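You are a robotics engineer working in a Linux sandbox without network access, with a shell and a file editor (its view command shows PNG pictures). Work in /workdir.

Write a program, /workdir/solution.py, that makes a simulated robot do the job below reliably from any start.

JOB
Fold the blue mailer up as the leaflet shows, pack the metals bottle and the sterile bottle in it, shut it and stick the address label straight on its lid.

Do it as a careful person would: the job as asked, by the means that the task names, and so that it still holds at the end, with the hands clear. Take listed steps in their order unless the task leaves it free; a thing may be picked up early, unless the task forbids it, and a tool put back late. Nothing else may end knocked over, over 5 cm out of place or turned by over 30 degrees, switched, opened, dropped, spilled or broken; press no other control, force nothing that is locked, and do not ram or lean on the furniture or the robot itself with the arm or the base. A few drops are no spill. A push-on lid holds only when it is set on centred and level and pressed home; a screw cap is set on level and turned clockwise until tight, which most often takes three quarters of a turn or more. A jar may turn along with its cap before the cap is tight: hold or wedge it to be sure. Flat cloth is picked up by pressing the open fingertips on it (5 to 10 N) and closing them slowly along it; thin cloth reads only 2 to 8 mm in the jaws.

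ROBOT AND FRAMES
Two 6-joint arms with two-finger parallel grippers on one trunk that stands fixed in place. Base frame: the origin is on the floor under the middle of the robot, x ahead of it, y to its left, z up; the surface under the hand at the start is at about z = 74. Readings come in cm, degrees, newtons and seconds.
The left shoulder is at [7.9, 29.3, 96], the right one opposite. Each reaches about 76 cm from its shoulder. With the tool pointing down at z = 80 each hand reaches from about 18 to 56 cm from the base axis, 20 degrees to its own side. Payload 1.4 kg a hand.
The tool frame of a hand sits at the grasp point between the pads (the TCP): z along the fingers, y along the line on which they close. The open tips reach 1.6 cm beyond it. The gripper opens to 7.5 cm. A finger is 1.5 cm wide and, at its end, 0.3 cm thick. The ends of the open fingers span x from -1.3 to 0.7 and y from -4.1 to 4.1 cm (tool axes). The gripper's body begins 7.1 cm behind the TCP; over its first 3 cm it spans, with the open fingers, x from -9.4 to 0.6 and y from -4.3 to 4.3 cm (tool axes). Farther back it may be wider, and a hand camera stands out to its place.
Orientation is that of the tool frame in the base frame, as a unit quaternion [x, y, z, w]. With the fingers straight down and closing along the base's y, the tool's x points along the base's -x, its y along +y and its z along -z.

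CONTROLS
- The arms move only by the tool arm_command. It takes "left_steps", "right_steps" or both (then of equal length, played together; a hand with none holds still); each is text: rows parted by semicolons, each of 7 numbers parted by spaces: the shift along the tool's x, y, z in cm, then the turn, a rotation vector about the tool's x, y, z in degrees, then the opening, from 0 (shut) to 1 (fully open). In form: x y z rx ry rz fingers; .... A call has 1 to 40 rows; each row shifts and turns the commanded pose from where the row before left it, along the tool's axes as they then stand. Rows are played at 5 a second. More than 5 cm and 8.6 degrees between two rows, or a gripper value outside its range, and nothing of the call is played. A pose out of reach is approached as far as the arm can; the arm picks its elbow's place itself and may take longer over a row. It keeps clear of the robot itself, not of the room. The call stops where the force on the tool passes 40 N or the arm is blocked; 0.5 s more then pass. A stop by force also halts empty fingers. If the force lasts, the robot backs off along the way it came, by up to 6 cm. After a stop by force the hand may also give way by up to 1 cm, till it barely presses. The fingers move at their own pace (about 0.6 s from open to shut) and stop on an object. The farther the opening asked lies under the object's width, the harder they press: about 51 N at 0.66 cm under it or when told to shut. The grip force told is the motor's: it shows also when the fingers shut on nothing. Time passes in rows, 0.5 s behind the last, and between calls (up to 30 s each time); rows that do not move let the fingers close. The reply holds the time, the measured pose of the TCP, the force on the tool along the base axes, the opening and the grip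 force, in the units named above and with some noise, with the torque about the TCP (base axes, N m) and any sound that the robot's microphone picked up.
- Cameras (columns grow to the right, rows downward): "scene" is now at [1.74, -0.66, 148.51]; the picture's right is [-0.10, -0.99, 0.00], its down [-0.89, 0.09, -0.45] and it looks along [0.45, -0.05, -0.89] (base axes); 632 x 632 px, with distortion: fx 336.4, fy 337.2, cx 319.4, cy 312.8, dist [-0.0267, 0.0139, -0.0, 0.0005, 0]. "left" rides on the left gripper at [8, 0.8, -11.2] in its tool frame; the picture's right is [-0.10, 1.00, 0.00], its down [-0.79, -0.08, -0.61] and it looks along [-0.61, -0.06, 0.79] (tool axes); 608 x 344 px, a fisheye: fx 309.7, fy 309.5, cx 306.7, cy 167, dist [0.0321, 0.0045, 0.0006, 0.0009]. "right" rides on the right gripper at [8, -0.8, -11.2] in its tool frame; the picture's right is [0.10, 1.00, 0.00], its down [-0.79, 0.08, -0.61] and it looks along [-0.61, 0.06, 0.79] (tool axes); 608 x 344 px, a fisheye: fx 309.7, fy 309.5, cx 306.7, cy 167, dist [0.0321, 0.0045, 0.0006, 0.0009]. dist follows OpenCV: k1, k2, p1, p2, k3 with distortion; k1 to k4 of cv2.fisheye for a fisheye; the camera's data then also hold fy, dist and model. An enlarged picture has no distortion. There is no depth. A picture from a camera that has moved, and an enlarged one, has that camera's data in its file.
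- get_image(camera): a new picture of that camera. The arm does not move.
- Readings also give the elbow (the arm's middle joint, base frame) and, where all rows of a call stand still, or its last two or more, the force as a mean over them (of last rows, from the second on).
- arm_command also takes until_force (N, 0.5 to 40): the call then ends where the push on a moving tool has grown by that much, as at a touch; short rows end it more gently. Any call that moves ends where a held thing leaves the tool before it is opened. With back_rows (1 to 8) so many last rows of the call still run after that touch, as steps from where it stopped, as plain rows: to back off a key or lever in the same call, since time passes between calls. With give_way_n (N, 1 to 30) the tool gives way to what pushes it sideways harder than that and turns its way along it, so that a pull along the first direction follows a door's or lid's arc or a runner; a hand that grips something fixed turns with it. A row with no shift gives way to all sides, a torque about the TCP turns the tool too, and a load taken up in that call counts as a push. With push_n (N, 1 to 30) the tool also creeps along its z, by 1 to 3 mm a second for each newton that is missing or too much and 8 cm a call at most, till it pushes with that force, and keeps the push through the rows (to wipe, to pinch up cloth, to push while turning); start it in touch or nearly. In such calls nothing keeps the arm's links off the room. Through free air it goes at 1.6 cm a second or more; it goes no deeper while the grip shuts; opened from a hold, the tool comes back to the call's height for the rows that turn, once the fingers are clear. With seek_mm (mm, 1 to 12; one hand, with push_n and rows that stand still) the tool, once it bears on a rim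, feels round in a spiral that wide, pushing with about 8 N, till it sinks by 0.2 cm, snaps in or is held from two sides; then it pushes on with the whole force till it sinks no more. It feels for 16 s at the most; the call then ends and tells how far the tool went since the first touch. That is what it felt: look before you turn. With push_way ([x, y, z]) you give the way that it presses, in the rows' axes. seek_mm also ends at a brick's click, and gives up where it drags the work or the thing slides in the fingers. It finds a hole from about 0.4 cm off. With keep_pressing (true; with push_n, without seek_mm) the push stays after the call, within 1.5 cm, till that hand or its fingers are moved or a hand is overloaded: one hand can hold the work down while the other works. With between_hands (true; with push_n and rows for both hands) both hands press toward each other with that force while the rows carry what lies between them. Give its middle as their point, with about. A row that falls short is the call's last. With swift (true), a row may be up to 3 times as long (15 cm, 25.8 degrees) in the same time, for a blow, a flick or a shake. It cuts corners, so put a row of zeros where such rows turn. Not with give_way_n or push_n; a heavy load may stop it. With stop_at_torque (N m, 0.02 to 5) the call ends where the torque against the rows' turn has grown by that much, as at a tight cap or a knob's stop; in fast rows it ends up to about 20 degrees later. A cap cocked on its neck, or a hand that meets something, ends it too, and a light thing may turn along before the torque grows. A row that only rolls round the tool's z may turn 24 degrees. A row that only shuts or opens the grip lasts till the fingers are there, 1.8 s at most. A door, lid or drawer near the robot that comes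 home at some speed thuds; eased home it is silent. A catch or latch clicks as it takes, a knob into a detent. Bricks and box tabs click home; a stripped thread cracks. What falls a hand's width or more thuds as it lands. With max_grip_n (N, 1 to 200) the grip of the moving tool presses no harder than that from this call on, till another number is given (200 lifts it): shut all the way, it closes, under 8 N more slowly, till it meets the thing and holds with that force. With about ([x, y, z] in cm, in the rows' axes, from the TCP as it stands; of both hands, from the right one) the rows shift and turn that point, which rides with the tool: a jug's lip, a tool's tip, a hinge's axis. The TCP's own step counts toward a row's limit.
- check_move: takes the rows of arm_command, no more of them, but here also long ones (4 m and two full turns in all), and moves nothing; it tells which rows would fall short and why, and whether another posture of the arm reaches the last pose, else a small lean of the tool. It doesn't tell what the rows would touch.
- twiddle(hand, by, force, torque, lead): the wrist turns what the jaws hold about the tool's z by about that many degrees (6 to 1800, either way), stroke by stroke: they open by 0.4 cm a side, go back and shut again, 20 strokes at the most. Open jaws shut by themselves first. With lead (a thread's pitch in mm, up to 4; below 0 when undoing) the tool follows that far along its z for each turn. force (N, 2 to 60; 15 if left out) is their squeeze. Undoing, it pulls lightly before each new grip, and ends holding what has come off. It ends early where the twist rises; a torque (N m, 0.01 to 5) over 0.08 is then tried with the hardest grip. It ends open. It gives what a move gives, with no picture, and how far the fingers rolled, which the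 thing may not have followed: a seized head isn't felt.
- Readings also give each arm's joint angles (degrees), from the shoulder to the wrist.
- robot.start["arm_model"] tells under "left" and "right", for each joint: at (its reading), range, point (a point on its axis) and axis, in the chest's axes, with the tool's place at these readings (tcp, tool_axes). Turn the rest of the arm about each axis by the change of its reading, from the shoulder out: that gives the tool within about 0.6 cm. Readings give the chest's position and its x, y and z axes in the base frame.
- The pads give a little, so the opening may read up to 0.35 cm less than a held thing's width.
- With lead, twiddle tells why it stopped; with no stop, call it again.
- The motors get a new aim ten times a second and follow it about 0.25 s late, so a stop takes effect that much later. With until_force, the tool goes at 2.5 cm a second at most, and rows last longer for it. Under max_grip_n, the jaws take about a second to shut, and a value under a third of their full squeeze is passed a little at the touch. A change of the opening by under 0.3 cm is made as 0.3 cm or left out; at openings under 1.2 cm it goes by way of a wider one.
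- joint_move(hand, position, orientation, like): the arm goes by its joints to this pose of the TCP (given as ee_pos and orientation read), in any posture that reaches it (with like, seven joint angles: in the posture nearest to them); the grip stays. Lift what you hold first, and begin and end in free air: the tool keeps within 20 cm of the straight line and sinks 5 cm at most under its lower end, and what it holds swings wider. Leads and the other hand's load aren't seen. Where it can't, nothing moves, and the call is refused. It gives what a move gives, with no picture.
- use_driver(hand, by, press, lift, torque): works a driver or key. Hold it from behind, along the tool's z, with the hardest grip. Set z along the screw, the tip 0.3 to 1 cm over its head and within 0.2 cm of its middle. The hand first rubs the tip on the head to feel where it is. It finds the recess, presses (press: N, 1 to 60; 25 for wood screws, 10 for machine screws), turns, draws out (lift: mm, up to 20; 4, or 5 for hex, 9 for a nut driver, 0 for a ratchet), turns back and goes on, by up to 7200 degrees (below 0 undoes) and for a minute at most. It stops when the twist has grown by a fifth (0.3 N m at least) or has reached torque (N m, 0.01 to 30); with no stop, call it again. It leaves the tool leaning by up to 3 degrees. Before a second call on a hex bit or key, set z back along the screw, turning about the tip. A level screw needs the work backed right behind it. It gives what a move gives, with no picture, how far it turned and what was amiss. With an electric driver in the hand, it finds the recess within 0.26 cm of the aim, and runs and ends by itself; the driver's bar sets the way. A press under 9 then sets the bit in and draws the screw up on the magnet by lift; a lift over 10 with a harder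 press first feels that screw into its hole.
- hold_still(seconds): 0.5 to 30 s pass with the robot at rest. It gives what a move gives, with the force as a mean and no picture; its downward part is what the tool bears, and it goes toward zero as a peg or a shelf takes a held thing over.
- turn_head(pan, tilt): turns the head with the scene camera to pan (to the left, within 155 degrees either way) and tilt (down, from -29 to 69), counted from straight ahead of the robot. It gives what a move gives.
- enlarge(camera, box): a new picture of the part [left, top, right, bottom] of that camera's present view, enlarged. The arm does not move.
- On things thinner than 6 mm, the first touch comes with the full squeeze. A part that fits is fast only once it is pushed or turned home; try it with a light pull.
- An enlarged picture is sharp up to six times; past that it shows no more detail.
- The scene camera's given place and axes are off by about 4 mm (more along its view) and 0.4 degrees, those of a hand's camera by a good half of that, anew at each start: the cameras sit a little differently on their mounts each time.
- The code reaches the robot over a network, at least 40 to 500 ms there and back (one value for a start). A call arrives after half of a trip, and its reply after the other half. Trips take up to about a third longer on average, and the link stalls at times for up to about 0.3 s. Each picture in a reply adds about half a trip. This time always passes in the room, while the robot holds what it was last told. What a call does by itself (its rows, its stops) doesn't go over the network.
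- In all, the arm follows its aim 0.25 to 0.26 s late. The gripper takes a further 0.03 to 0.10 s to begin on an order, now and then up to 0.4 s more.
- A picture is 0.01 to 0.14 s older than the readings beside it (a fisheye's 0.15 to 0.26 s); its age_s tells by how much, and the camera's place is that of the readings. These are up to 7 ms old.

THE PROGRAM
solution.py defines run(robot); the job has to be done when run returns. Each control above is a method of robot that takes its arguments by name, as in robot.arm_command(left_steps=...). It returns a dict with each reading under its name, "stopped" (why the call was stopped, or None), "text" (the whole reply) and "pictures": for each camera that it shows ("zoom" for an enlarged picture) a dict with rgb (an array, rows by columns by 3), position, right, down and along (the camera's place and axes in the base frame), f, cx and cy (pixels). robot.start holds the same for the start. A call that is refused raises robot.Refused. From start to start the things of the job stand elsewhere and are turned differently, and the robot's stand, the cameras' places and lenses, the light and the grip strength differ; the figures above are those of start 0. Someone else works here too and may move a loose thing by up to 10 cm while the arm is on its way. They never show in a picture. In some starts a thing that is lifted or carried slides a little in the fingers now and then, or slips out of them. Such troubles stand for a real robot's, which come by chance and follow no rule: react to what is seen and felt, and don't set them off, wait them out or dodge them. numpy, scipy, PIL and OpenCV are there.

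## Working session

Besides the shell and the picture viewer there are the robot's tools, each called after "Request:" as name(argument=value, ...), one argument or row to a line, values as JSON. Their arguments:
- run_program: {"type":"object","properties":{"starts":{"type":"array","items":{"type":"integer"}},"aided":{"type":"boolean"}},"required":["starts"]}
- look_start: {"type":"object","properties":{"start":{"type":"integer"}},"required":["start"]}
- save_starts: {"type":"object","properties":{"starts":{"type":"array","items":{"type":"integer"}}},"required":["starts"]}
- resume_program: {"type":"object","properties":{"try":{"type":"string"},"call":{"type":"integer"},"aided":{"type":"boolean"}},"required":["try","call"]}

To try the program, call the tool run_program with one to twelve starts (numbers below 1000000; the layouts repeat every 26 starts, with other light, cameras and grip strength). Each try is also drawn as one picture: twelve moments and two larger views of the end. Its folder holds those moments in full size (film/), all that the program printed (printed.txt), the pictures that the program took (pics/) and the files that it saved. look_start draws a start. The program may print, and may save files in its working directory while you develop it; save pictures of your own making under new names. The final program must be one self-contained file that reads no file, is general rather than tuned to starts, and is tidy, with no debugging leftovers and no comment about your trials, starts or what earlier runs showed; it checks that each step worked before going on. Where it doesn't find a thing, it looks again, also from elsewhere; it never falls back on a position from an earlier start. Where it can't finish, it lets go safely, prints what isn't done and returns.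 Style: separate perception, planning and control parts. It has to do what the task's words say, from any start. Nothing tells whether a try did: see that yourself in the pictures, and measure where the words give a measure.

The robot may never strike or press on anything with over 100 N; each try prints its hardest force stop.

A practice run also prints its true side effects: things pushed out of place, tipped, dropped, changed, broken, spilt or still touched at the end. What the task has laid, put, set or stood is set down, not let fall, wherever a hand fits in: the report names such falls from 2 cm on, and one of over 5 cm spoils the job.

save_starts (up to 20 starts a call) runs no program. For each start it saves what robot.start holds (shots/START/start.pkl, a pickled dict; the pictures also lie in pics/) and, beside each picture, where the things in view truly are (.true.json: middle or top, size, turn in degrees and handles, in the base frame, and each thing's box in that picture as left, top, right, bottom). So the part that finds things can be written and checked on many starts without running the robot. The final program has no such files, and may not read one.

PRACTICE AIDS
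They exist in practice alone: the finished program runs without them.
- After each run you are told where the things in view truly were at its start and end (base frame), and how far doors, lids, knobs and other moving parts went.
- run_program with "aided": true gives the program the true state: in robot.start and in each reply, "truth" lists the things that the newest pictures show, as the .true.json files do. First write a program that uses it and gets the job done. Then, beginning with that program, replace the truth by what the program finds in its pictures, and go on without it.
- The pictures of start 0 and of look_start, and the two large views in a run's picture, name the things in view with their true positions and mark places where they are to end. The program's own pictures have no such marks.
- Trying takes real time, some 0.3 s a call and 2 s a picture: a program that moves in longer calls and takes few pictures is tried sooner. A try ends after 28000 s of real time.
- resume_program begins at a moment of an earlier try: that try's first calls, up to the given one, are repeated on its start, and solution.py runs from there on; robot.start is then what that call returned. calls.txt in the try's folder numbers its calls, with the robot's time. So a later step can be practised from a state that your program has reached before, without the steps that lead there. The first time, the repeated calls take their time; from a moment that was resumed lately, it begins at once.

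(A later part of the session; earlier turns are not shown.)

```bash
cd /workdir; cat p/50_job.py
```

```text
# ======================================================================================================
# The job
# ======================================================================================================

class Job:
    def __init__(self, body):
        self.body = body
        self.mailer = Mailer(42, 3, -90)
        self.things = []

    def travel(self, hand, aim):
        """A move through free air, round whatever is in the way."""
        arm, other = self.body.arms[hand], self.body.arms[OTHER[hand]]
        around = Surroundings(arm.chain, hand, self.mailer, other.chain, other.aim, self.things)
        aim = within_reach(arm.chain, aim.with_gap(arm.aim.gap) if aim.gap is None else aim)
        route, lack = around.route(arm.aim.but(), aim)
        if lack > 0: print('LACK', hand, round(lack, 1), self.mailer.local(aim.tip).round(), round(around.clearance(arm.aim), 1), round(around.clearance(aim), 1))
        self.body.move({hand: route}, speed=3.5, turn=7.5, free=True)

    def rest(self, *hands):
        for hand in hands:
            self.travel(hand, rest_aim(hand))

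    def park(self, *hands):
        for hand in hands:
            self.travel(hand, park_aim(hand))

    def look(self, ranges=None):
        """Brings the mailer's model up to date; ranges gives the angles that creases may now have."""
        centre = self.mailer.cloud()
        view = self.body.zoom((centre.min(0) + centre.max(0)) / 2, 27)
        self.mailer, overlap = MailerFinder(view).fit(self.mailer, ranges or {})
        return view, overlap

    def find_blank(self):
        self.park(*HANDS)
        self.mailer = MailerFinder(self.body.turn_head(0, 62)).search(self.mailer, 30, 180)
        view, _ = self.look()
        self.body.head_error = fit_head(view, self.mailer)
        view.pose = view.corrected(self.body.head_error)
        self.mailer = MailerFinder(view).refine(self.mailer, {})

    def calibrate(self, hand):
        arm, sightings = self.body.arms[hand], []
        for aim in sighting_aims(self.mailer, hand):
            self.travel(hand, aim)
            sighting = Sighting(self.body.hand_view(hand), arm)
            if sighting.match(self.mailer, arm.errors):
                sightings.append(sighting)
        errors, misfits = fit_arm(self.mailer, sightings)
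        print(hand, np.round(misfits, 1), *errors.values[:24].reshape(4, 6), errors.base)
        arm.believe(errors)
        self.park(hand)

    def pin(self, hand, u, v, gap, lean, heading=0, force=18):
        aim = pin_aim(self.mailer, hand, u, v, gap, lean, heading)
        self.travel(hand, aim.but(12 * Z))
        self.body.move({hand: aim.but(Z)}, free=True)
        self.body.move({hand: [aim, aim.but(push=-force * Z)]}, speed=0.5)
        for _ in range(2):
            arm = self.body.arms[hand]
            self.body.move({hand: arm.actual.but(gap=gap, push=-force * Z)}, rows=2)

    def unpin(self, hand):
        aim = self.body.arms[hand].aim
        self.body.move({hand: [aim.but(), aim.but(12 * Z)]})

    def slide(self, path, edge):
        body = self.body
        hand, aims = sliding_stroke({hand: arm.chain for hand, arm in body.arms.items()}, path, edge)
        self.travel(hand, aims[0].but(10 * Z))
        body.move({hand: aims[0].but(Z)}, free=True)
        body.move({hand: [aims[0], aims[0].but(push=-9 * Z)]}, speed=0.4)
        body.move({hand: dragging(aims, 9)}, speed=1, turn=4)
        body.move({hand: [aims[-1], aims[-1].but(10 * Z)]})
        return hand

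    def way(self, *direction):
        """A direction on the mailer, in the base frame."""
        return self.mailer.axes @ np.array(direction, float)

    def press_down(self, hand, aim, force, approach):
        """Stands the fingertips on the card at an aim and keeps pressing; approach gives the places on the way."""
        body = self.body
        self.travel(hand, aim.but(self.way(*approach[0])))
        body.move({hand: [aim.but(self.way(*place)) for place in approach[1:]] + [aim.but(Z)]}, free=True)
        body.move({hand: [aim, aim.but(push=-force * Z)]}, speed=0.5)
        for _ in range(2):
            body.move({hand: body.arms[hand].actual.but(gap=aim.gap, push=-force * Z)}, rows=2)

    def pin_base(self, hand, force=24):
        self.press_down(hand, base_pin(self.mailer, hand), force, [(0, -3, 10), (0, -0.5, 4)])

    def unpin_base(self, hand):
        aim = self.body.arms[hand].aim
        self.body.move({hand: [aim.but(), aim.but(self.way(0, -0.5, 4)), aim.but(self.way(0, -3, 10))]})

    def recentre(self, hand, goal):
        self.pin_base(hand, 12)
        aims = [base_pin(pose, hand) for pose in straight_path(self.mailer, goal, wrap(goal.yaw - self.mailer.yaw))]
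        self.body.move({hand: dragging(aims, 12)}, speed=0.8, turn=3)
        self.mailer = self.mailer.moved(*goal.origin[:2], goal.yaw)

    def touch_off(self, hand, aim):
        """How much higher the fingertips are read than they are, felt on the table under an aim."""
        low = aim.but(Z * (TABLE + standoff(aim.axes, Z) - aim.tip[2]))
        self.body.move({hand: [low, low.but(-0.4 * Z, push=-3 * Z)]}, speed=0.4)
        excess = self.body.arms[hand].actual.tip[2] - low.tip[2]
        self.body.move({hand: [aim.but((excess + 0.6) * Z), aim.but(excess * Z)]}, speed=0.4)
        return excess

    def fold_ear(self, hand, ear):
        body, side, name = self.body, SIDE[hand], f'{hand} {ear}'
        keys = keys_in_reach(body.arms[hand].chain, self.mailer, hand, name, EAR_KEYS[ear])
        forth, back = sweep(self.mailer, hand, name, keys)
        outside = forth[0].but(self.way(side * 4, 0, 2))
        self.travel(hand, outside.but(self.way(side * 3, 0, 8)))
        body.move({hand: outside}, free=True)
        body.follow(hand, forth, lead=3, speed=1.2)
        body.move({hand: back}, speed=1.5)
        body.move({hand: [back[-1].but(self.way(side * 3, 0, 2)), back[-1].but(self.way(side * 8, 0, 9))]})

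    def prise(self, hand, flap, behind, press, grip, top, stop=0.5):
        body, plan = self.body, Prising(self.mailer, hand, flap, behind)
        arm, width, snug = body.arms[hand], plan.width - stop, plan.span - 0.9
        self.travel(hand, plan.aim(-1, 0.6, 8))
        body.move({hand: plan.aim(-1, 0.6, 1)}, free=True)
        body.move({hand: [plan.aim(-1, 0.6), plan.aim(-1, 0.6, 0, 8, None, 0.4)]}, speed=0.3)
        body.move({hand: [plan.aim(-1, 0, 0, 8, snug, 0.4)] * 3
                   + [plan.aim(-1, 0, 0, force, snug, 3 / force) for force in np.linspace(8, press, 4)]}, rows=1, grip=grip)
        body.move({hand: [plan.aim(-1, -0.3, 0, press, width, 3 / press)] * 2
                   + [plan.aim(tilt, -0.3, 0, press, width, max(0, 0.1 - tilt / 20)) for tilt in range(1, top + 1, 3)]},
                  rows=1, grip=grip)
        rest = 0.45 * top
        body.move({hand: [plan.aim(tilt, -0.3, 0, press, width, 0) for tilt in np.arange(top - 2, rest, -3)]
                   + [plan.aim(rest, -0.3, 0, press / 2, width, 0)]}, rows=1, grip=grip)
        width = min(JAW, arm.gap + 1.4)
        body.move({hand: plan.aim(rest, -0.3, 0, 0, width)}, rows=4)
        body.move({hand: [plan.aim(rest, -0.3, 2, 0, width), plan.aim(10, 0, 8, 0, width)]})

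    def roll_side(self, hand):
        body, other, wall = self.body, OTHER[hand], SideWall(self.mailer, hand)
        arm, out = body.arms[hand], self.way(SIDE[hand], 0, 0)
        curl = wall.curl()
        outside = curl[0].but(2 * out)
        self.travel(hand, outside.but(4 * Z))
        body.move({hand: outside.but(Z)}, free=True)
        excess = self.touch_off(hand, outside)
        print('excess', excess)
        body.follow(hand, [aim.but(excess * Z, push=aim.push) for aim in curl], lead=4, speed=1.2)
        double = wall.double()
        body.move({hand: double[0]}, rows=8)
        self.note('open')
        body.move({hand: double[1:4]}, speed=0.7, grip=10)
        self.note('up')
        body.move({hand: double[4:]}, speed=0.6, grip=10)
        body.move({hand: double[-1].with_gap(0)}, rows=5, grip=7)
        self.note('double')
        body.move({hand: wall.mount()}, speed=0.6)
        self.note('held')
        self.mailer = self.mailer.folded({hand + ' outer': 90, hand + ' top': 70, hand + ' inner': 65})
        on_top = arm.actual.but(gap=arm.aim.gap)
        self.unpin_base(other)
        pinch = wall.pinch()
        self.travel(other, pinch[0].but(self.way(0, -1, 2)))
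        body.move({other: pinch[:4]}, speed=0.7)
        self.note('led')
        body.move({hand: on_top.but(0.3 * out + 0.6 * Z)}, rows=3)
        self.note('eased')
        body.move({other: pinch[4:]}, speed=0.5, grip=9)
        body.move({other: pinch[-1].with_gap(0)}, rows=4, grip=9)
        self.note('home')
        clicks = 0
        for force in (12, 20, 26, 31):
            body.move({hand: on_top.but(push=-force * Z)}, rows=4)
            clicks += body.heard('click')
            self.note(f'pressed {force}')
            if clicks >= 2:
                break
        body.move({hand: on_top.but(push=-6 * Z), other: pinch[-1].with_gap(3.6)}, rows=5)
        body.move({other: body.arms[other].aim.but(-9 * pinch[-1].axes[:, 2])})
        body.move({hand: [on_top.but(0.3 * Z), on_top.but(out + 1.5 * Z), on_top.but(7 * out + 5 * Z)]})

    def hold_lid(self, hand):
        body = self.body
        self.travel(hand, astride_lid(self.mailer, hand, 8, 3, 6))
        body.move({hand: astride_lid(self.mailer, hand, -2.2, 3, 6)}, free=True)
        body.move({hand: astride_lid(self.mailer, hand, -2.2, 0, 0)}, rows=6)

    def let_go_of_lid(self, hand):
        self.body.move({hand: astride_lid(self.mailer, hand, -2.2, 3, 6)}, rows=5)
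        self.body.move({hand: astride_lid(self.mailer, hand, 8, 3, 6)})

    def fold_tuck(self, hand):
        forth, back = sweep(self.mailer, hand, 'tuck', TUCK_KEYS)
        self.travel(hand, forth[0].but(self.way(SIDE[hand] * 4, 2, 5)))
        self.body.move({hand: forth[0]}, free=True)
        self.body.follow(hand, forth, lead=4, speed=1.2)
        self.note('tuck')
        self.body.move({hand: [*back, back[-1].but(self.way(SIDE[hand] * 4, 1, 5))]}, speed=1.5)

    def wrap_wing(self, hand):
        body, aims = self.body, wing_wrap(self.mailer, hand)
        self.travel(hand, aims[0].but(self.way(SIDE[hand] * 6, 1, 1)))
        body.move({hand: aims[0]}, free=True)
        body.follow(hand, aims, lead=4, speed=1.2)
        self.note('wrapped')

    def pinch_wing(self, hand):
        self.body.move({hand: astride_lid(self.mailer, hand, -2.2, 0.3, 0, 5)}, rows=6)
        self.note('pinched')

    def unwrap_wing(self, hand):
        aims = [aim.but(push=aim.push / 2) for aim in wing_wrap(self.mailer, hand)[:-7:-1]]
        self.body.move({hand: aims[0]}, rows=5)
        self.body.move({hand: [*aims, aims[-1].but(self.way(SIDE[hand] * 8, 0, 2))]}, speed=1.2)

    def shut_lid(self, hand):
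        body, other, plan = self.body, OTHER[hand], Shutting(self.mailer, hand)
        self.press_down(other, backstop(self.mailer, other), 16, [(SIDE[other] * 8, 3, 3), (0, 1, 1.2)])
        self.note('backstop')
        leading = plan.leading()
        self.travel(hand, leading[0].but(4 * Z))
        body.move({hand: leading[0]}, free=True)
        body.follow(hand, leading, lead=2, speed=1)
        self.note('led')
        for aim in plan.pressing():
            body.move({hand: aim}, speed=0.5)
            self.note('p')
        body.move({hand: [aim.but(), aim.but(6 * Z)]}, speed=0.5)
        self.note('off')
        aim = body.arms[other].aim
        body.move({other: [aim.but(), aim.but(self.way(0, 1, 1.2)), aim.but(self.way(SIDE[other] * 8, 3, 3))]})
```

```bash
cd /workdir; for f in j1 i3 k1 k2 l2 l3; do echo "#### $f"; cat exp/$f.py | cut -c1-400; done; cat off.py t18.py t20.py sheet.py
```

```text
#### j1
def run(robot):
    b=DevBody(robot); j=DevJob(b); j.find_blank(); print(b.head_error); j.look()
    for h in HANDS: j.calibrate(h); j.look()
#### i3
SIDES=lambda h:{h+' outer':(0,95),h+' top':(0,100),h+' inner':(0,100)}
def run(robot):
    b,j=resume(robot); j.mailer=Mailer(39.7,.6,-95,{'back':88,'front':88,'right outer':90,'right top':96,'right inner':83,'right back ear':90,'right front ear':90,'left back ear':85,'left front ear':85,'left inner':12})
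    b.chk=True; W={'left wing':(-30,30),'right wing':(-30,30),'left back ear':(-30,100),'left front ear':(-30,100)}; j.look(W|{'left inner':(0,24)})
    j.pin_base('right')
    j.on=('left in','left out','left top'); b.every=99; j.roll_side('left'); j.rest('left','right'); j.mailer=j.mailer.folded({'left outer':90,'left top':96,'left inner':83}); j.look(W|SIDES('left'),'end')
#### k1
BOX={'back':88,'front':88}
for _h in HANDS: BOX|={_h+' outer':90,_h+' top':92,_h+' inner':87,_h+' front ear':90,_h+' back ear':90}
W={'lid':(-30,40),'tuck':(-20,110),'left wing':(-30,110),'right wing':(-30,110)}
def run(robot):
    b,j=resume(robot); j.mailer=Mailer(39.8,-.1,-93,BOX)
    j.look(W); j.on=b.only=('lid','tuck','wing'); b.every=99
    j.hold_lid('left'); j.fold_tuck('right'); j.mailer=j.mailer.folded({'tuck':60}); j.wrap_wing('right'); j.pinch_wing('right')
    j.let_go_of_lid('left'); j.note('L free'); j.wrap_wing('left'); b.zoom(j.mailer.world((0,3,8)),22); j.unwrap_wing('left'); j.unwrap_wing('right'); j.mailer=j.mailer.folded({'left wing':85,'right wing':85}); j.rest('left','right'); j.look(W,'end')
#### k2
BOX={'back':89,'front':88,'tuck':60,'left wing':83,'right wing':100}
for _h in HANDS: BOX|={_h+' outer':90,_h+' top':92,_h+' inner':87,_h+' front ear':90,_h+' back ear':90}
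W={'lid':(-30,40),'tuck':(-20,110),'left wing':(-30,110),'right wing':(-30,110)}
def run(robot):
    b,j=resume(robot); j.mailer=Mailer(41,1.2,-91,BOX)
    b.chk=True; j.look(W); j.on=b.only=('lid','tuck','wing'); b.every=1
    j.shut_lid('right'); j.mailer=j.mailer.folded({'lid':90,'tuck':90}); j.rest('left','right'); j.look({'lid':(0,92)},'end')
#### l2
def run(robot):
    b,j=resume(robot); j.mailer=m=b.true().folded({'lid':90,'tuck':90,'back':90,'front':90}); b.chk=True; b.overview(); b.zoom(np.array([66,-4,78.]),11)
    L=b.truth['address label']; f=Mailer(*L['centre'][:2],L['yaw']); G=LabelGrip(-20,45,10); a=b.arms['right']
    def say(t,z=False):
        b.hand_view('right'); L=b.truth['address label']; print(t,'#%d'%b.n,f.local(a.actual.tip).round(1),a.gap,(a.force@f.axes).round(0),'label',f.local(L['centre']).round(1),L['yaw'],L['tilt'],L['foot_top_z'],b.truth['blue mailer']['centre'],b.truth['blue mailer']['yaw'])
        if z: b.zoom(a.actual.tip,10)
    j.things=[np.c_[f.world([(u,v,w) for u in (-4,0,4) for v in (.4,4,8) for w in (2,5.5)]),np.full(18,2.3)]]
    T=G.taking(f); j.travel('right',T[0].but(4*Z)); b.move({'right':T[0]},free=True)
    b.move({'right':T[1]},speed=.6)
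    b.move({'right':T[2]},rows=5); b.move({'right':T[3]},rows=5); say('shut')
    P=G.peeling(f); b.move({'right':P},speed=.5); say('off')
    f=m; G=LabelGrip(-20,22); Y_=G.laying(f)
    b.move({'right':swing(a.chain,a.aim,Y_[0].but(4*Z))+Y_[:1]},free=True); say('hover',1)
    b.move({'right':Y_[1]},speed=.6); say('near')
    b.move({'right':Y_[2:]},speed=.4); say('down',1)
    low=G.at(f,(2,-2.6,5.6),2.5); b.move({'right':low},rows=6); say('open')
    b.move({'right':low.but(j.way(0,-4,0))},speed=.3); say('back'); b.move({'right':low.but(j.way(0,-5,6))}); j.rest('right'); b.overview(); say('away'); b.zoom(f.world((0,0,5)),12)
#### l3
def run(robot):
    b,j=resume(robot); j.mailer=f=Mailer(40.2,1,-89,{'lid':90,'tuck':90,'back':90,'front':90}); b.chk=True; b.overview(); a=b.arms['right']; a.aim=a.aim.with_gap(0)
    def say(t,z=False):
        b.hand_view('right'); L=b.truth['address label']; print(t,'#%d'%b.n,f.local(a.actual.tip).round(1),a.gap,(a.force@f.axes).round(0),'label',f.local(L['centre']).round(1),L['yaw'],L['tilt'],L['foot_top_z'],b.truth['blue mailer']['centre'],b.truth['blue mailer']['yaw'])
        if z: b.zoom(a.actual.tip,10)
    G=LabelGrip(-20,22)
    j.press_down('left',on_label(f,'left',1.6),14,[(-2,1,7)]); say('pressed',1)
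    low=G.at(f,(2,-2.6,5.6),2.2); b.move({'right':low},rows=6); say('open')
    for d in (1,2,3,5):
        b.move({'right':low.but(j.way(0,-d,0))},speed=.3); say('back%d'%d)
    b.move({'right':low.but(j.way(0,-5,6))}); j.rest('right'); b.overview(); say('away')
    for v in (3.2,0,-1.6,-3.2):
        A=on_label(f,'left',v); b.move({'left':[b.arms['left'].aim.but(),b.arms['left'].aim.but(1.8*Z),A.but(1.8*Z),A,A.but(push=-8*Z),A.but(push=-8*Z)]},speed=.6); say('v%.0f'%v)
    j.unpin('left'); j.park('left','right'); b.overview(); say('end'); b.zoom(f.world((0,0,5)),12); b.zoom(np.array([68,-3,76.]),12)
import glob,pickle,time
exec(''.join(open(f).read() for f in sorted(glob.glob('p/[0-9]*.py'))))
np.set_printoptions(precision=1,suppress=True,linewidth=170)
ST=pickle.load(open('shots/20/start.pkl','rb')); CH={h:Chain(ST,h) for h in HANDS}
import json
def mtrue(s):
    T={}
    for f in glob.glob(f'shots/{s}/pics/*.true.json'):
        for t in json.load(open(f))['things']: T[t['name'][12:]]=t
    loc={'back wall':(0,7.82),'front wall':(0,-7.74),'lid':(0,15.5),'tuck flap':(0,22.86)}
    for n,g in(('left',-1),('right',1)):
        for k,(u,v) in {'back ear':(11.63,7.65),'front ear':(11.63,-7.64),'inner wall':(17.51,0),'outer wall':(12.08,0),'wall top':(14.83,0),'lid wing':(10.6,15.68)}.items(): loc[n+' '+k]=(g*u,v)
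    ks=[k for k in loc if k in T and T[k]['name'].startswith('blue')]
    A=np.array([loc[k] for k in ks]); B=np.array([T[k]['centre'][:2] for k in ks]); a=(A-A.mean(0))@[1,1j]; b=(B-B.mean(0))@[1,1j]
    yaw=np.degrees(np.angle((b*a.conj()).sum())); M=rot(Z,yaw); return Mailer(*(B.mean(0)-M[:2,:2]@A.mean(0)),yaw)
def pic(f):
    d=json.load(open(f[:-4]+'.json')); d['rgb']=cv2.imread(f)[:,:,::-1].copy(); return d
def draw(v,m,pose=None,w=None):
    im=(255*(v.rgb[:,:,::-1]/255.)**.7).astype(np.uint8).copy(); r=Rim(v,m,pose)
    for p,s,c in zip(r.pixels,r.on_silhouette,r.cut): cv2.circle(im,tuple((p*16).astype(int).tolist()),16,(0,255,0) if s else (0,0,255) if c else (0,200,200),-1,cv2.LINE_AA,4)
    return im if w is None else cv2.resize(im,(w,im.shape[0]*w//im.shape[1]),interpolation=cv2.INTER_AREA)
def sheet(ims,cols,f='v/s.png'):
    h=max(i.shape[0] for i in ims); ims=[np.pad(i,((0,h-i.shape[0]),(0,0),(0,0))) for i in ims]; ims+=[0*ims[0]]*(-len(ims)%cols)
    cv2.imwrite(f,np.vstack([np.hstack(ims[i:i+cols]) for i in range(0,len(ims),cols)]))
exec(open('off.py').read())
def things(s):
    T={}
    for f in glob.glob(f'shots/{s}/pics/*.true.json'):
        for t in json.load(open(f))['things']: T[t['name']]=t
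    return T
def lax(p,h,flip=1):
    # label frame: v toward the feeder; right hand from the right (+u)
    return rot(X,-p)@rot(Z,h)@np.column_stack([X*flip,-Z*flip,Y]) 
if __name__=='__main__':
  print(np.linalg.det(lax(0,0)))
  for s in range(26):
    T=things(s); L=T.get('address label')
    if not L: print(s,'none'); continue
    f=Mailer(*L['centre'][:2],L['yaw']); out=[]
    for flip in (1,-1):
      for h in (-30,0,30,60):
        ok=[p for p in range(10,71,10) if room(CH['right'],f.aim((0,-2.6,7.5),lax(p,h,flip),3))>=8]
        out.append('%d-%d'%(ok[0],ok[-1]) if ok else '  -  ')
    print('%2d'%s,L['centre'][:2],L['yaw'],*out,sep='\t')
  for c in (37.5,41.5):
    f=Mailer(c,0,-90); out=[]
    for flip in (1,-1):
      for h in (-30,0,30,60):
        ok=[p for p in range(10,71,10) if room(CH['right'],f.aim((2,-2.6,6),lax(p,h,flip),3))>=8]
        out.append('%d-%d'%(ok[0],ok[-1]) if ok else '  -  ')
    print(c,*out,sep='\t')
exec(open('t18.py').read().split("if __name__")[0])
ims=[]
for s in range(26):
    v=View(pic(glob.glob(f'shots/{s}/pics/*scene.png')[0])); e=table_edge(v); m=mtrue(s); T=things(s)
    print(s,e,m.origin[:2],round(m.yaw),[k for k in T if not k.startswith('blue') and k not in('metals bottle','sterile bottle','address label','label feeder')],end=' | ')
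    P,_=v.from_above((12,-55),(70,110),.4); P=(255*(P[::-1,::-1,::-1]/255)**.7).astype(np.uint8).copy(); r=P.shape[0]-int((e-12)/.4); P[r,::6]=(0,0,255); cv2.putText(P,str(s),(3,14),0,.5,(0,255,255)); ims.append(P)
sheet(ims,6)
import sys,glob,cv2,numpy as np
# sheet.py [run|-] pattern cols width [from to]
run=sys.argv[1]
run=sorted(glob.glob('runs/*'))[-1] if run=='-' else sorted(glob.glob(f'runs/{run}*'))[0]
pat=sys.argv[2]; cols=int(sys.argv[3]); w=int(sys.argv[4])
fs=[f for f in sorted(glob.glob(run+'/pics/*.png')) if any(p in f.split('/')[-1] for p in pat.split(','))] if pat!='film' else sorted(glob.glob(run+'/film/*.png'))
if len(sys.argv)>5: fs=fs[int(sys.argv[5]):(int(sys.argv[6]) if len(sys.argv)>6 else None)]
ims=[]
for f in fs:
    im=cv2.imread(f); im=cv2.resize(im,(w,int(im.shape[0]*w/im.shape[1])),interpolation=cv2.INTER_AREA)
    im=(255*(im/255.)**0.7).astype(np.uint8)
    cv2.putText(im,f.split('/')[-1][:-4],(3,16),0,0.5,(0,255,255),1); ims.append(im)
rows=[]
for i in range(0,len(ims),cols):
    r=ims[i:i+cols]; h=max(x.shape[0] for x in r)
    r=[np.pad(x,((0,h-x.shape[0]),(0,0),(0,0))) for x in r]+[np.zeros((h,w,3),np.uint8)]*(cols-len(r)); rows.append(np.hstack(r))
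cv2.imwrite('v/s.png',np.vstack(rows)); print(run,len(fs))
```

```bash
cd /workdir; ls -la exp/ | sort -k8 | tail -36 | awk '{print $8,$9}' | tr '\n' ' '; echo; for f in f4 g2 g5 g7 g8 h1; do echo "#### $f"; cat exp/$f.py | cut -c1-330; done
```

```text
05:21 e6.py 05:24 e4.py 05:26 e7.py 05:30 e8.py 05:36 e9.py 05:40 e10.py 05:42 e11.py 05:46 e12.py 05:49 e13.py 06:16 f2.py 06:27 f4.py 06:28 f3.py 06:35 f5.py 06:46 g1.py 07:11 h1.py 07:19 g0.py 07:26 g2.py 07:30 g3.py 07:38 g4.py 07:45 g5.py 07:51 g7.py 07:54 g6.py 08:36 g8.py 08:45 f1.py 08:50 i1.py 09:15 j1.py 09:22 i2.py 09:24 i3.py 09:34 k1.py 09:41 k2.py 09:45 l0.py 09:49 l1.py 09:55 l2.py 09:57 . 09:57 l3.py 10:01 .. 
#### f4
def run(robot):
    b,j=setup(robot); m=j.mailer=Mailer(37,5,-90)
    j.rest('right'); b.fly({'left':Aim((35,45,95),m.axes@attitude('left'))}); out=[]
    for y in (8,0,-8):
      s='y%d '%y
      for att in [(0,0,90),(0,-10,90),(20,0,90),(30,10,60),(30,25,60),(0,0,0),(0,20,0),(0,35,0),(40,30,30),(20,20,-75),(40,0,90)]:
        R=m.axes@attitude('right',*att); xs=np.arange(45,10,-1.)
        t=check(b,right=[Aim((x,y,74.5),R,4) for x in xs])['text']; k=re.search(r'\(row (\d+): ([^;]*)',t)
        s+=' %s:%s'%(att,'%d %s'%(xs[int(k.group(1))-1],k.group(2).split()[-1]) if k else None)
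      print(s)
    print(t)
    r=b.fly({'right':Aim((20,5,75),m.axes@attitude('right',0,0,90))}); print(b.reply['text'][:400])
#### g2
def run(robot):
    b,j=resume(robot); b.chk=False; m=j.mailer
    j.pin('left',16.2,0,7.5,38,0,30); j.look('side %s'%b.arms['left'].force); m=j.mailer
    keys=[(44,7.5,14.5,55,0,0),(80,6.5,13,58,-10,0),(110,6.5,11.5,55,-10,0),(134,6.5,9.6,50,-10,0),(154,6.5,9.2,45,-10,0)]
    W,B=sweep(m,'right','back',keys); out=W[0].but(L(m,8,0,0))
    b.fly({'right':out.but(8*Z)}); b.move({'right':out},free=True)
    play(b,j,'right',W,'back','wing','lid',speed=1); j.look()
    b.move({'right':B},speed=1.5)
    b.move({'right':[B[-1].but(L(m,2,1,0)),B[-1].but(L(m,11,1,3))]}); j.unpin('left'); j.rest('left','right'); b.call('get_image',camera='right'); j.look('out')
#### g5
def squeeze(b,j,hand):
    s=SIDE[hand]; m=j.mailer; a=b.arms[hand]; on=(hand,)
    D=[m.aim((s*(o-g/2*cos(t)),0,h+.3+g/2*sin(t)),upright_across(hand,t),g,(-s*f,0,0)) for o,h,t,g,f in [(13.4,9,30,7.5,0),(13,2.6,30,7.5,0),(9.75,2.6,30,7.5,2.5),(9.75,2.6,40,5,2.5),(9.75,2.5,20,3.4,1),(9.75,2.1,5,2,0),(9.75,1.9,0,.85,0)]]
    b.fly({hand:D[0].but(4*Z)})
    for d in D:
        b.move({hand:d},speed=.5,grip=10); b.say('down g%.1f %.0f F%s'%(a.gap,a.grip,a.force.round(0)),*on)
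    b.move({hand:D[-1].with_gap(0)},rows=6,grip=6); b.say('sq g%.2f %.0f'%(a.gap,a.grip),*on)
    b.move({hand:a.aim.but(-.8*Z,push=-8*Z)},rows=4,grip=6); j.look('pushed g%.2f %.0f'%(a.gap,a.grip))
    b.move({hand:a.aim.but(gap=3)},rows=4); b.move({hand:a.aim.but(-8*a.aim.axes[:,2])})
def run(robot):
    b,j=setup(robot); b.chk=False; Body.reset(b,'right'); j.look()
    squeeze(b,j,'right'); j.rest('right'); j.look('end')
#### g7
def run(robot):
    b,j=setup(robot); b.chk=False; Body.reset(b,'right'); j.look(); hand='right'; a=b.arms[hand]; on=(hand,'back','front'); m=j.mailer
    def S(t): b.say('%s g%.2f %.0f z%.2f F%s'%(t,a.gap,a.grip,a.reading[0][2],a.force.round(0)),'right','back')
    b.move({hand:a.aim.but(.8*Z,gap=1.0)},rows=3); S('up')
    b.move({hand:a.aim.with_gap(0)},rows=6,grip=25); S('sq')
    for k in range(3):
        b.move({hand:a.aim.but(-.3*Z,push=-(14+7*k)*Z)},rows=4,grip=25); S('push')
    b.move({hand:a.aim.but(gap=1.0)},rows=4); S('open')
    b.move({hand:a.aim.but(gap=1.5)},rows=4); S('open')
    j.look("x")
#### g8
def run(robot):
    b,j=setup(robot); b.chk=False; Body.reset(b,'right'); j.look(); hand='right'; other='left'
    s=SIDE[hand]; m=j.mailer; a=b.arms[hand]; o=b.arms[other]; on=(hand+' in',hand+' top',hand+' out')
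    def S(t): b.say('%s A%s F%s B%s F%s'%(t,m.local(a.actual.tip).round(1),(a.force@m.axes).round(0),m.local(o.actual.tip).round(1),(o.force@m.axes).round(0)),*on)
    t,g=68,3.6
    def H(u,w,fu=0,fw=0): return m.aim((s*(u-g/2*cos(t)),0,w+g/2*sin(t)),upright_across(hand,t,15),g,(-s*fu,0,-fw))
    D=[H(15,2.6),H(12,2.6,1),H(9.7,2.6,4),H(9.7,1.9,4,3),H(9.7,1.8,3,7)]
    b.fly({hand:D[0].but(8*Z)}); b.move({hand:D[0]},free=True)
    b.move({hand:D[1:]},speed=.5); S('H')
    Body.reset(b,other); j.unpin(other); S('unpin')
    def P(total,reach,lean,f):
        st=m.folded({hand+' outer':90,hand+' top':68,hand+' inner':total-158}); ax=upright_across(other,lean,28)
        return m.aim(behind_panel(st,hand+' inner',np.array([s*(15.06+reach),-1]),ax),ax,0,f*st.normal(hand+' inner'))
    W=[P(*k) for k in [(190,3.2,15,0),(210,3.2,15,0),(230,3.4,25,1),(245,3.5,30,1.5),(260,3.6,30,2),(270,3.6,30,5)]]
    b.fly({other:W[0].but(8*Z)}); b.move({other:W[0]},free=True)
    b.move({other:W[1:3]},speed=.5); S('P')
    b.move({hand:H(9.7,2.2,2.5,0)},rows=3); S('ease')
    for w in W[3:5]: b.move({other:w},speed=.5); S('P')
    b.move({other:W[5],hand:H(9.7,2.2,6,0)},rows=4); S('home')
    for f in (5,12,20,28): b.move({hand:H(9.7,1.8,6,f)},rows=4); S('H%d'%f)
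    j.look()
    b.move({hand:H(9.7,1.8,1,6),other:W[-1].but()},rows=6); S('H6')
    b.move({other:W[-1].but(L(m,-s*4,0,1))}); S('Poff')
    b.move({hand:[H(9.7,1.8),H(10,2.6),D[0].but(3*Z)]}); j.rest('left','right'); j.look('end')
#### h1
def run(robot):
    import pickle
    b=Body(robot); rng=np.random.default_rng(1); log=[]; m=Mailer(40,0,-90)
    b.fly({h:rest_aim(m,h) for h in HANDS})
    for k in range(22):
        aims={}
        for h in HANDS:
            while 1:
                a=m.aim((SIDE[h]*rng.uniform(13,26),rng.uniform(-11,13),rng.uniform(12,17)),attitude(h,rng.uniform(5,55),rng.uniform(-10,25),rng.uniform(-30,90)),0)
                if room(b.arms[h].chain,a)>14 and a.tcp[0]+min(0,(a.axes@[8,0,-11])[0])>24: break
            aims[h]=a
        b.fly(aims)
        for h in HANDS: a=b.arms[h]; log.append((h,0,a.q.copy(),a.command.copy(),a.sense.copy(),a.travel.copy(),a.goal.copy(),a.force))
        for n in range(3):
            W={}
            for h in HANDS:
                a=b.arms[h]; d=rng.choice([-1,1],6)*rng.uniform(1,2.5,6)*[1,1,1,2,2,2]; q=a.goal+d
                p,r=a.chain.pose(q+a.slack(q,np.sign(d)/2)); W[h]=Aim(p+TIP*r[:,2],r,0)
            b.move(W,speed=(.5,1,2)[n],turn=(2,4,5)[n])
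            for h in HANDS: a=b.arms[h]; log.append((h,n+1,a.q.copy(),a.command.copy(),a.sense.copy(),a.travel.copy(),a.goal.copy(),a.force))
    pickle.dump((log,{k:v for k,v in robot.start.items() if k!='pictures'}),open('log.pkl','wb'))
```

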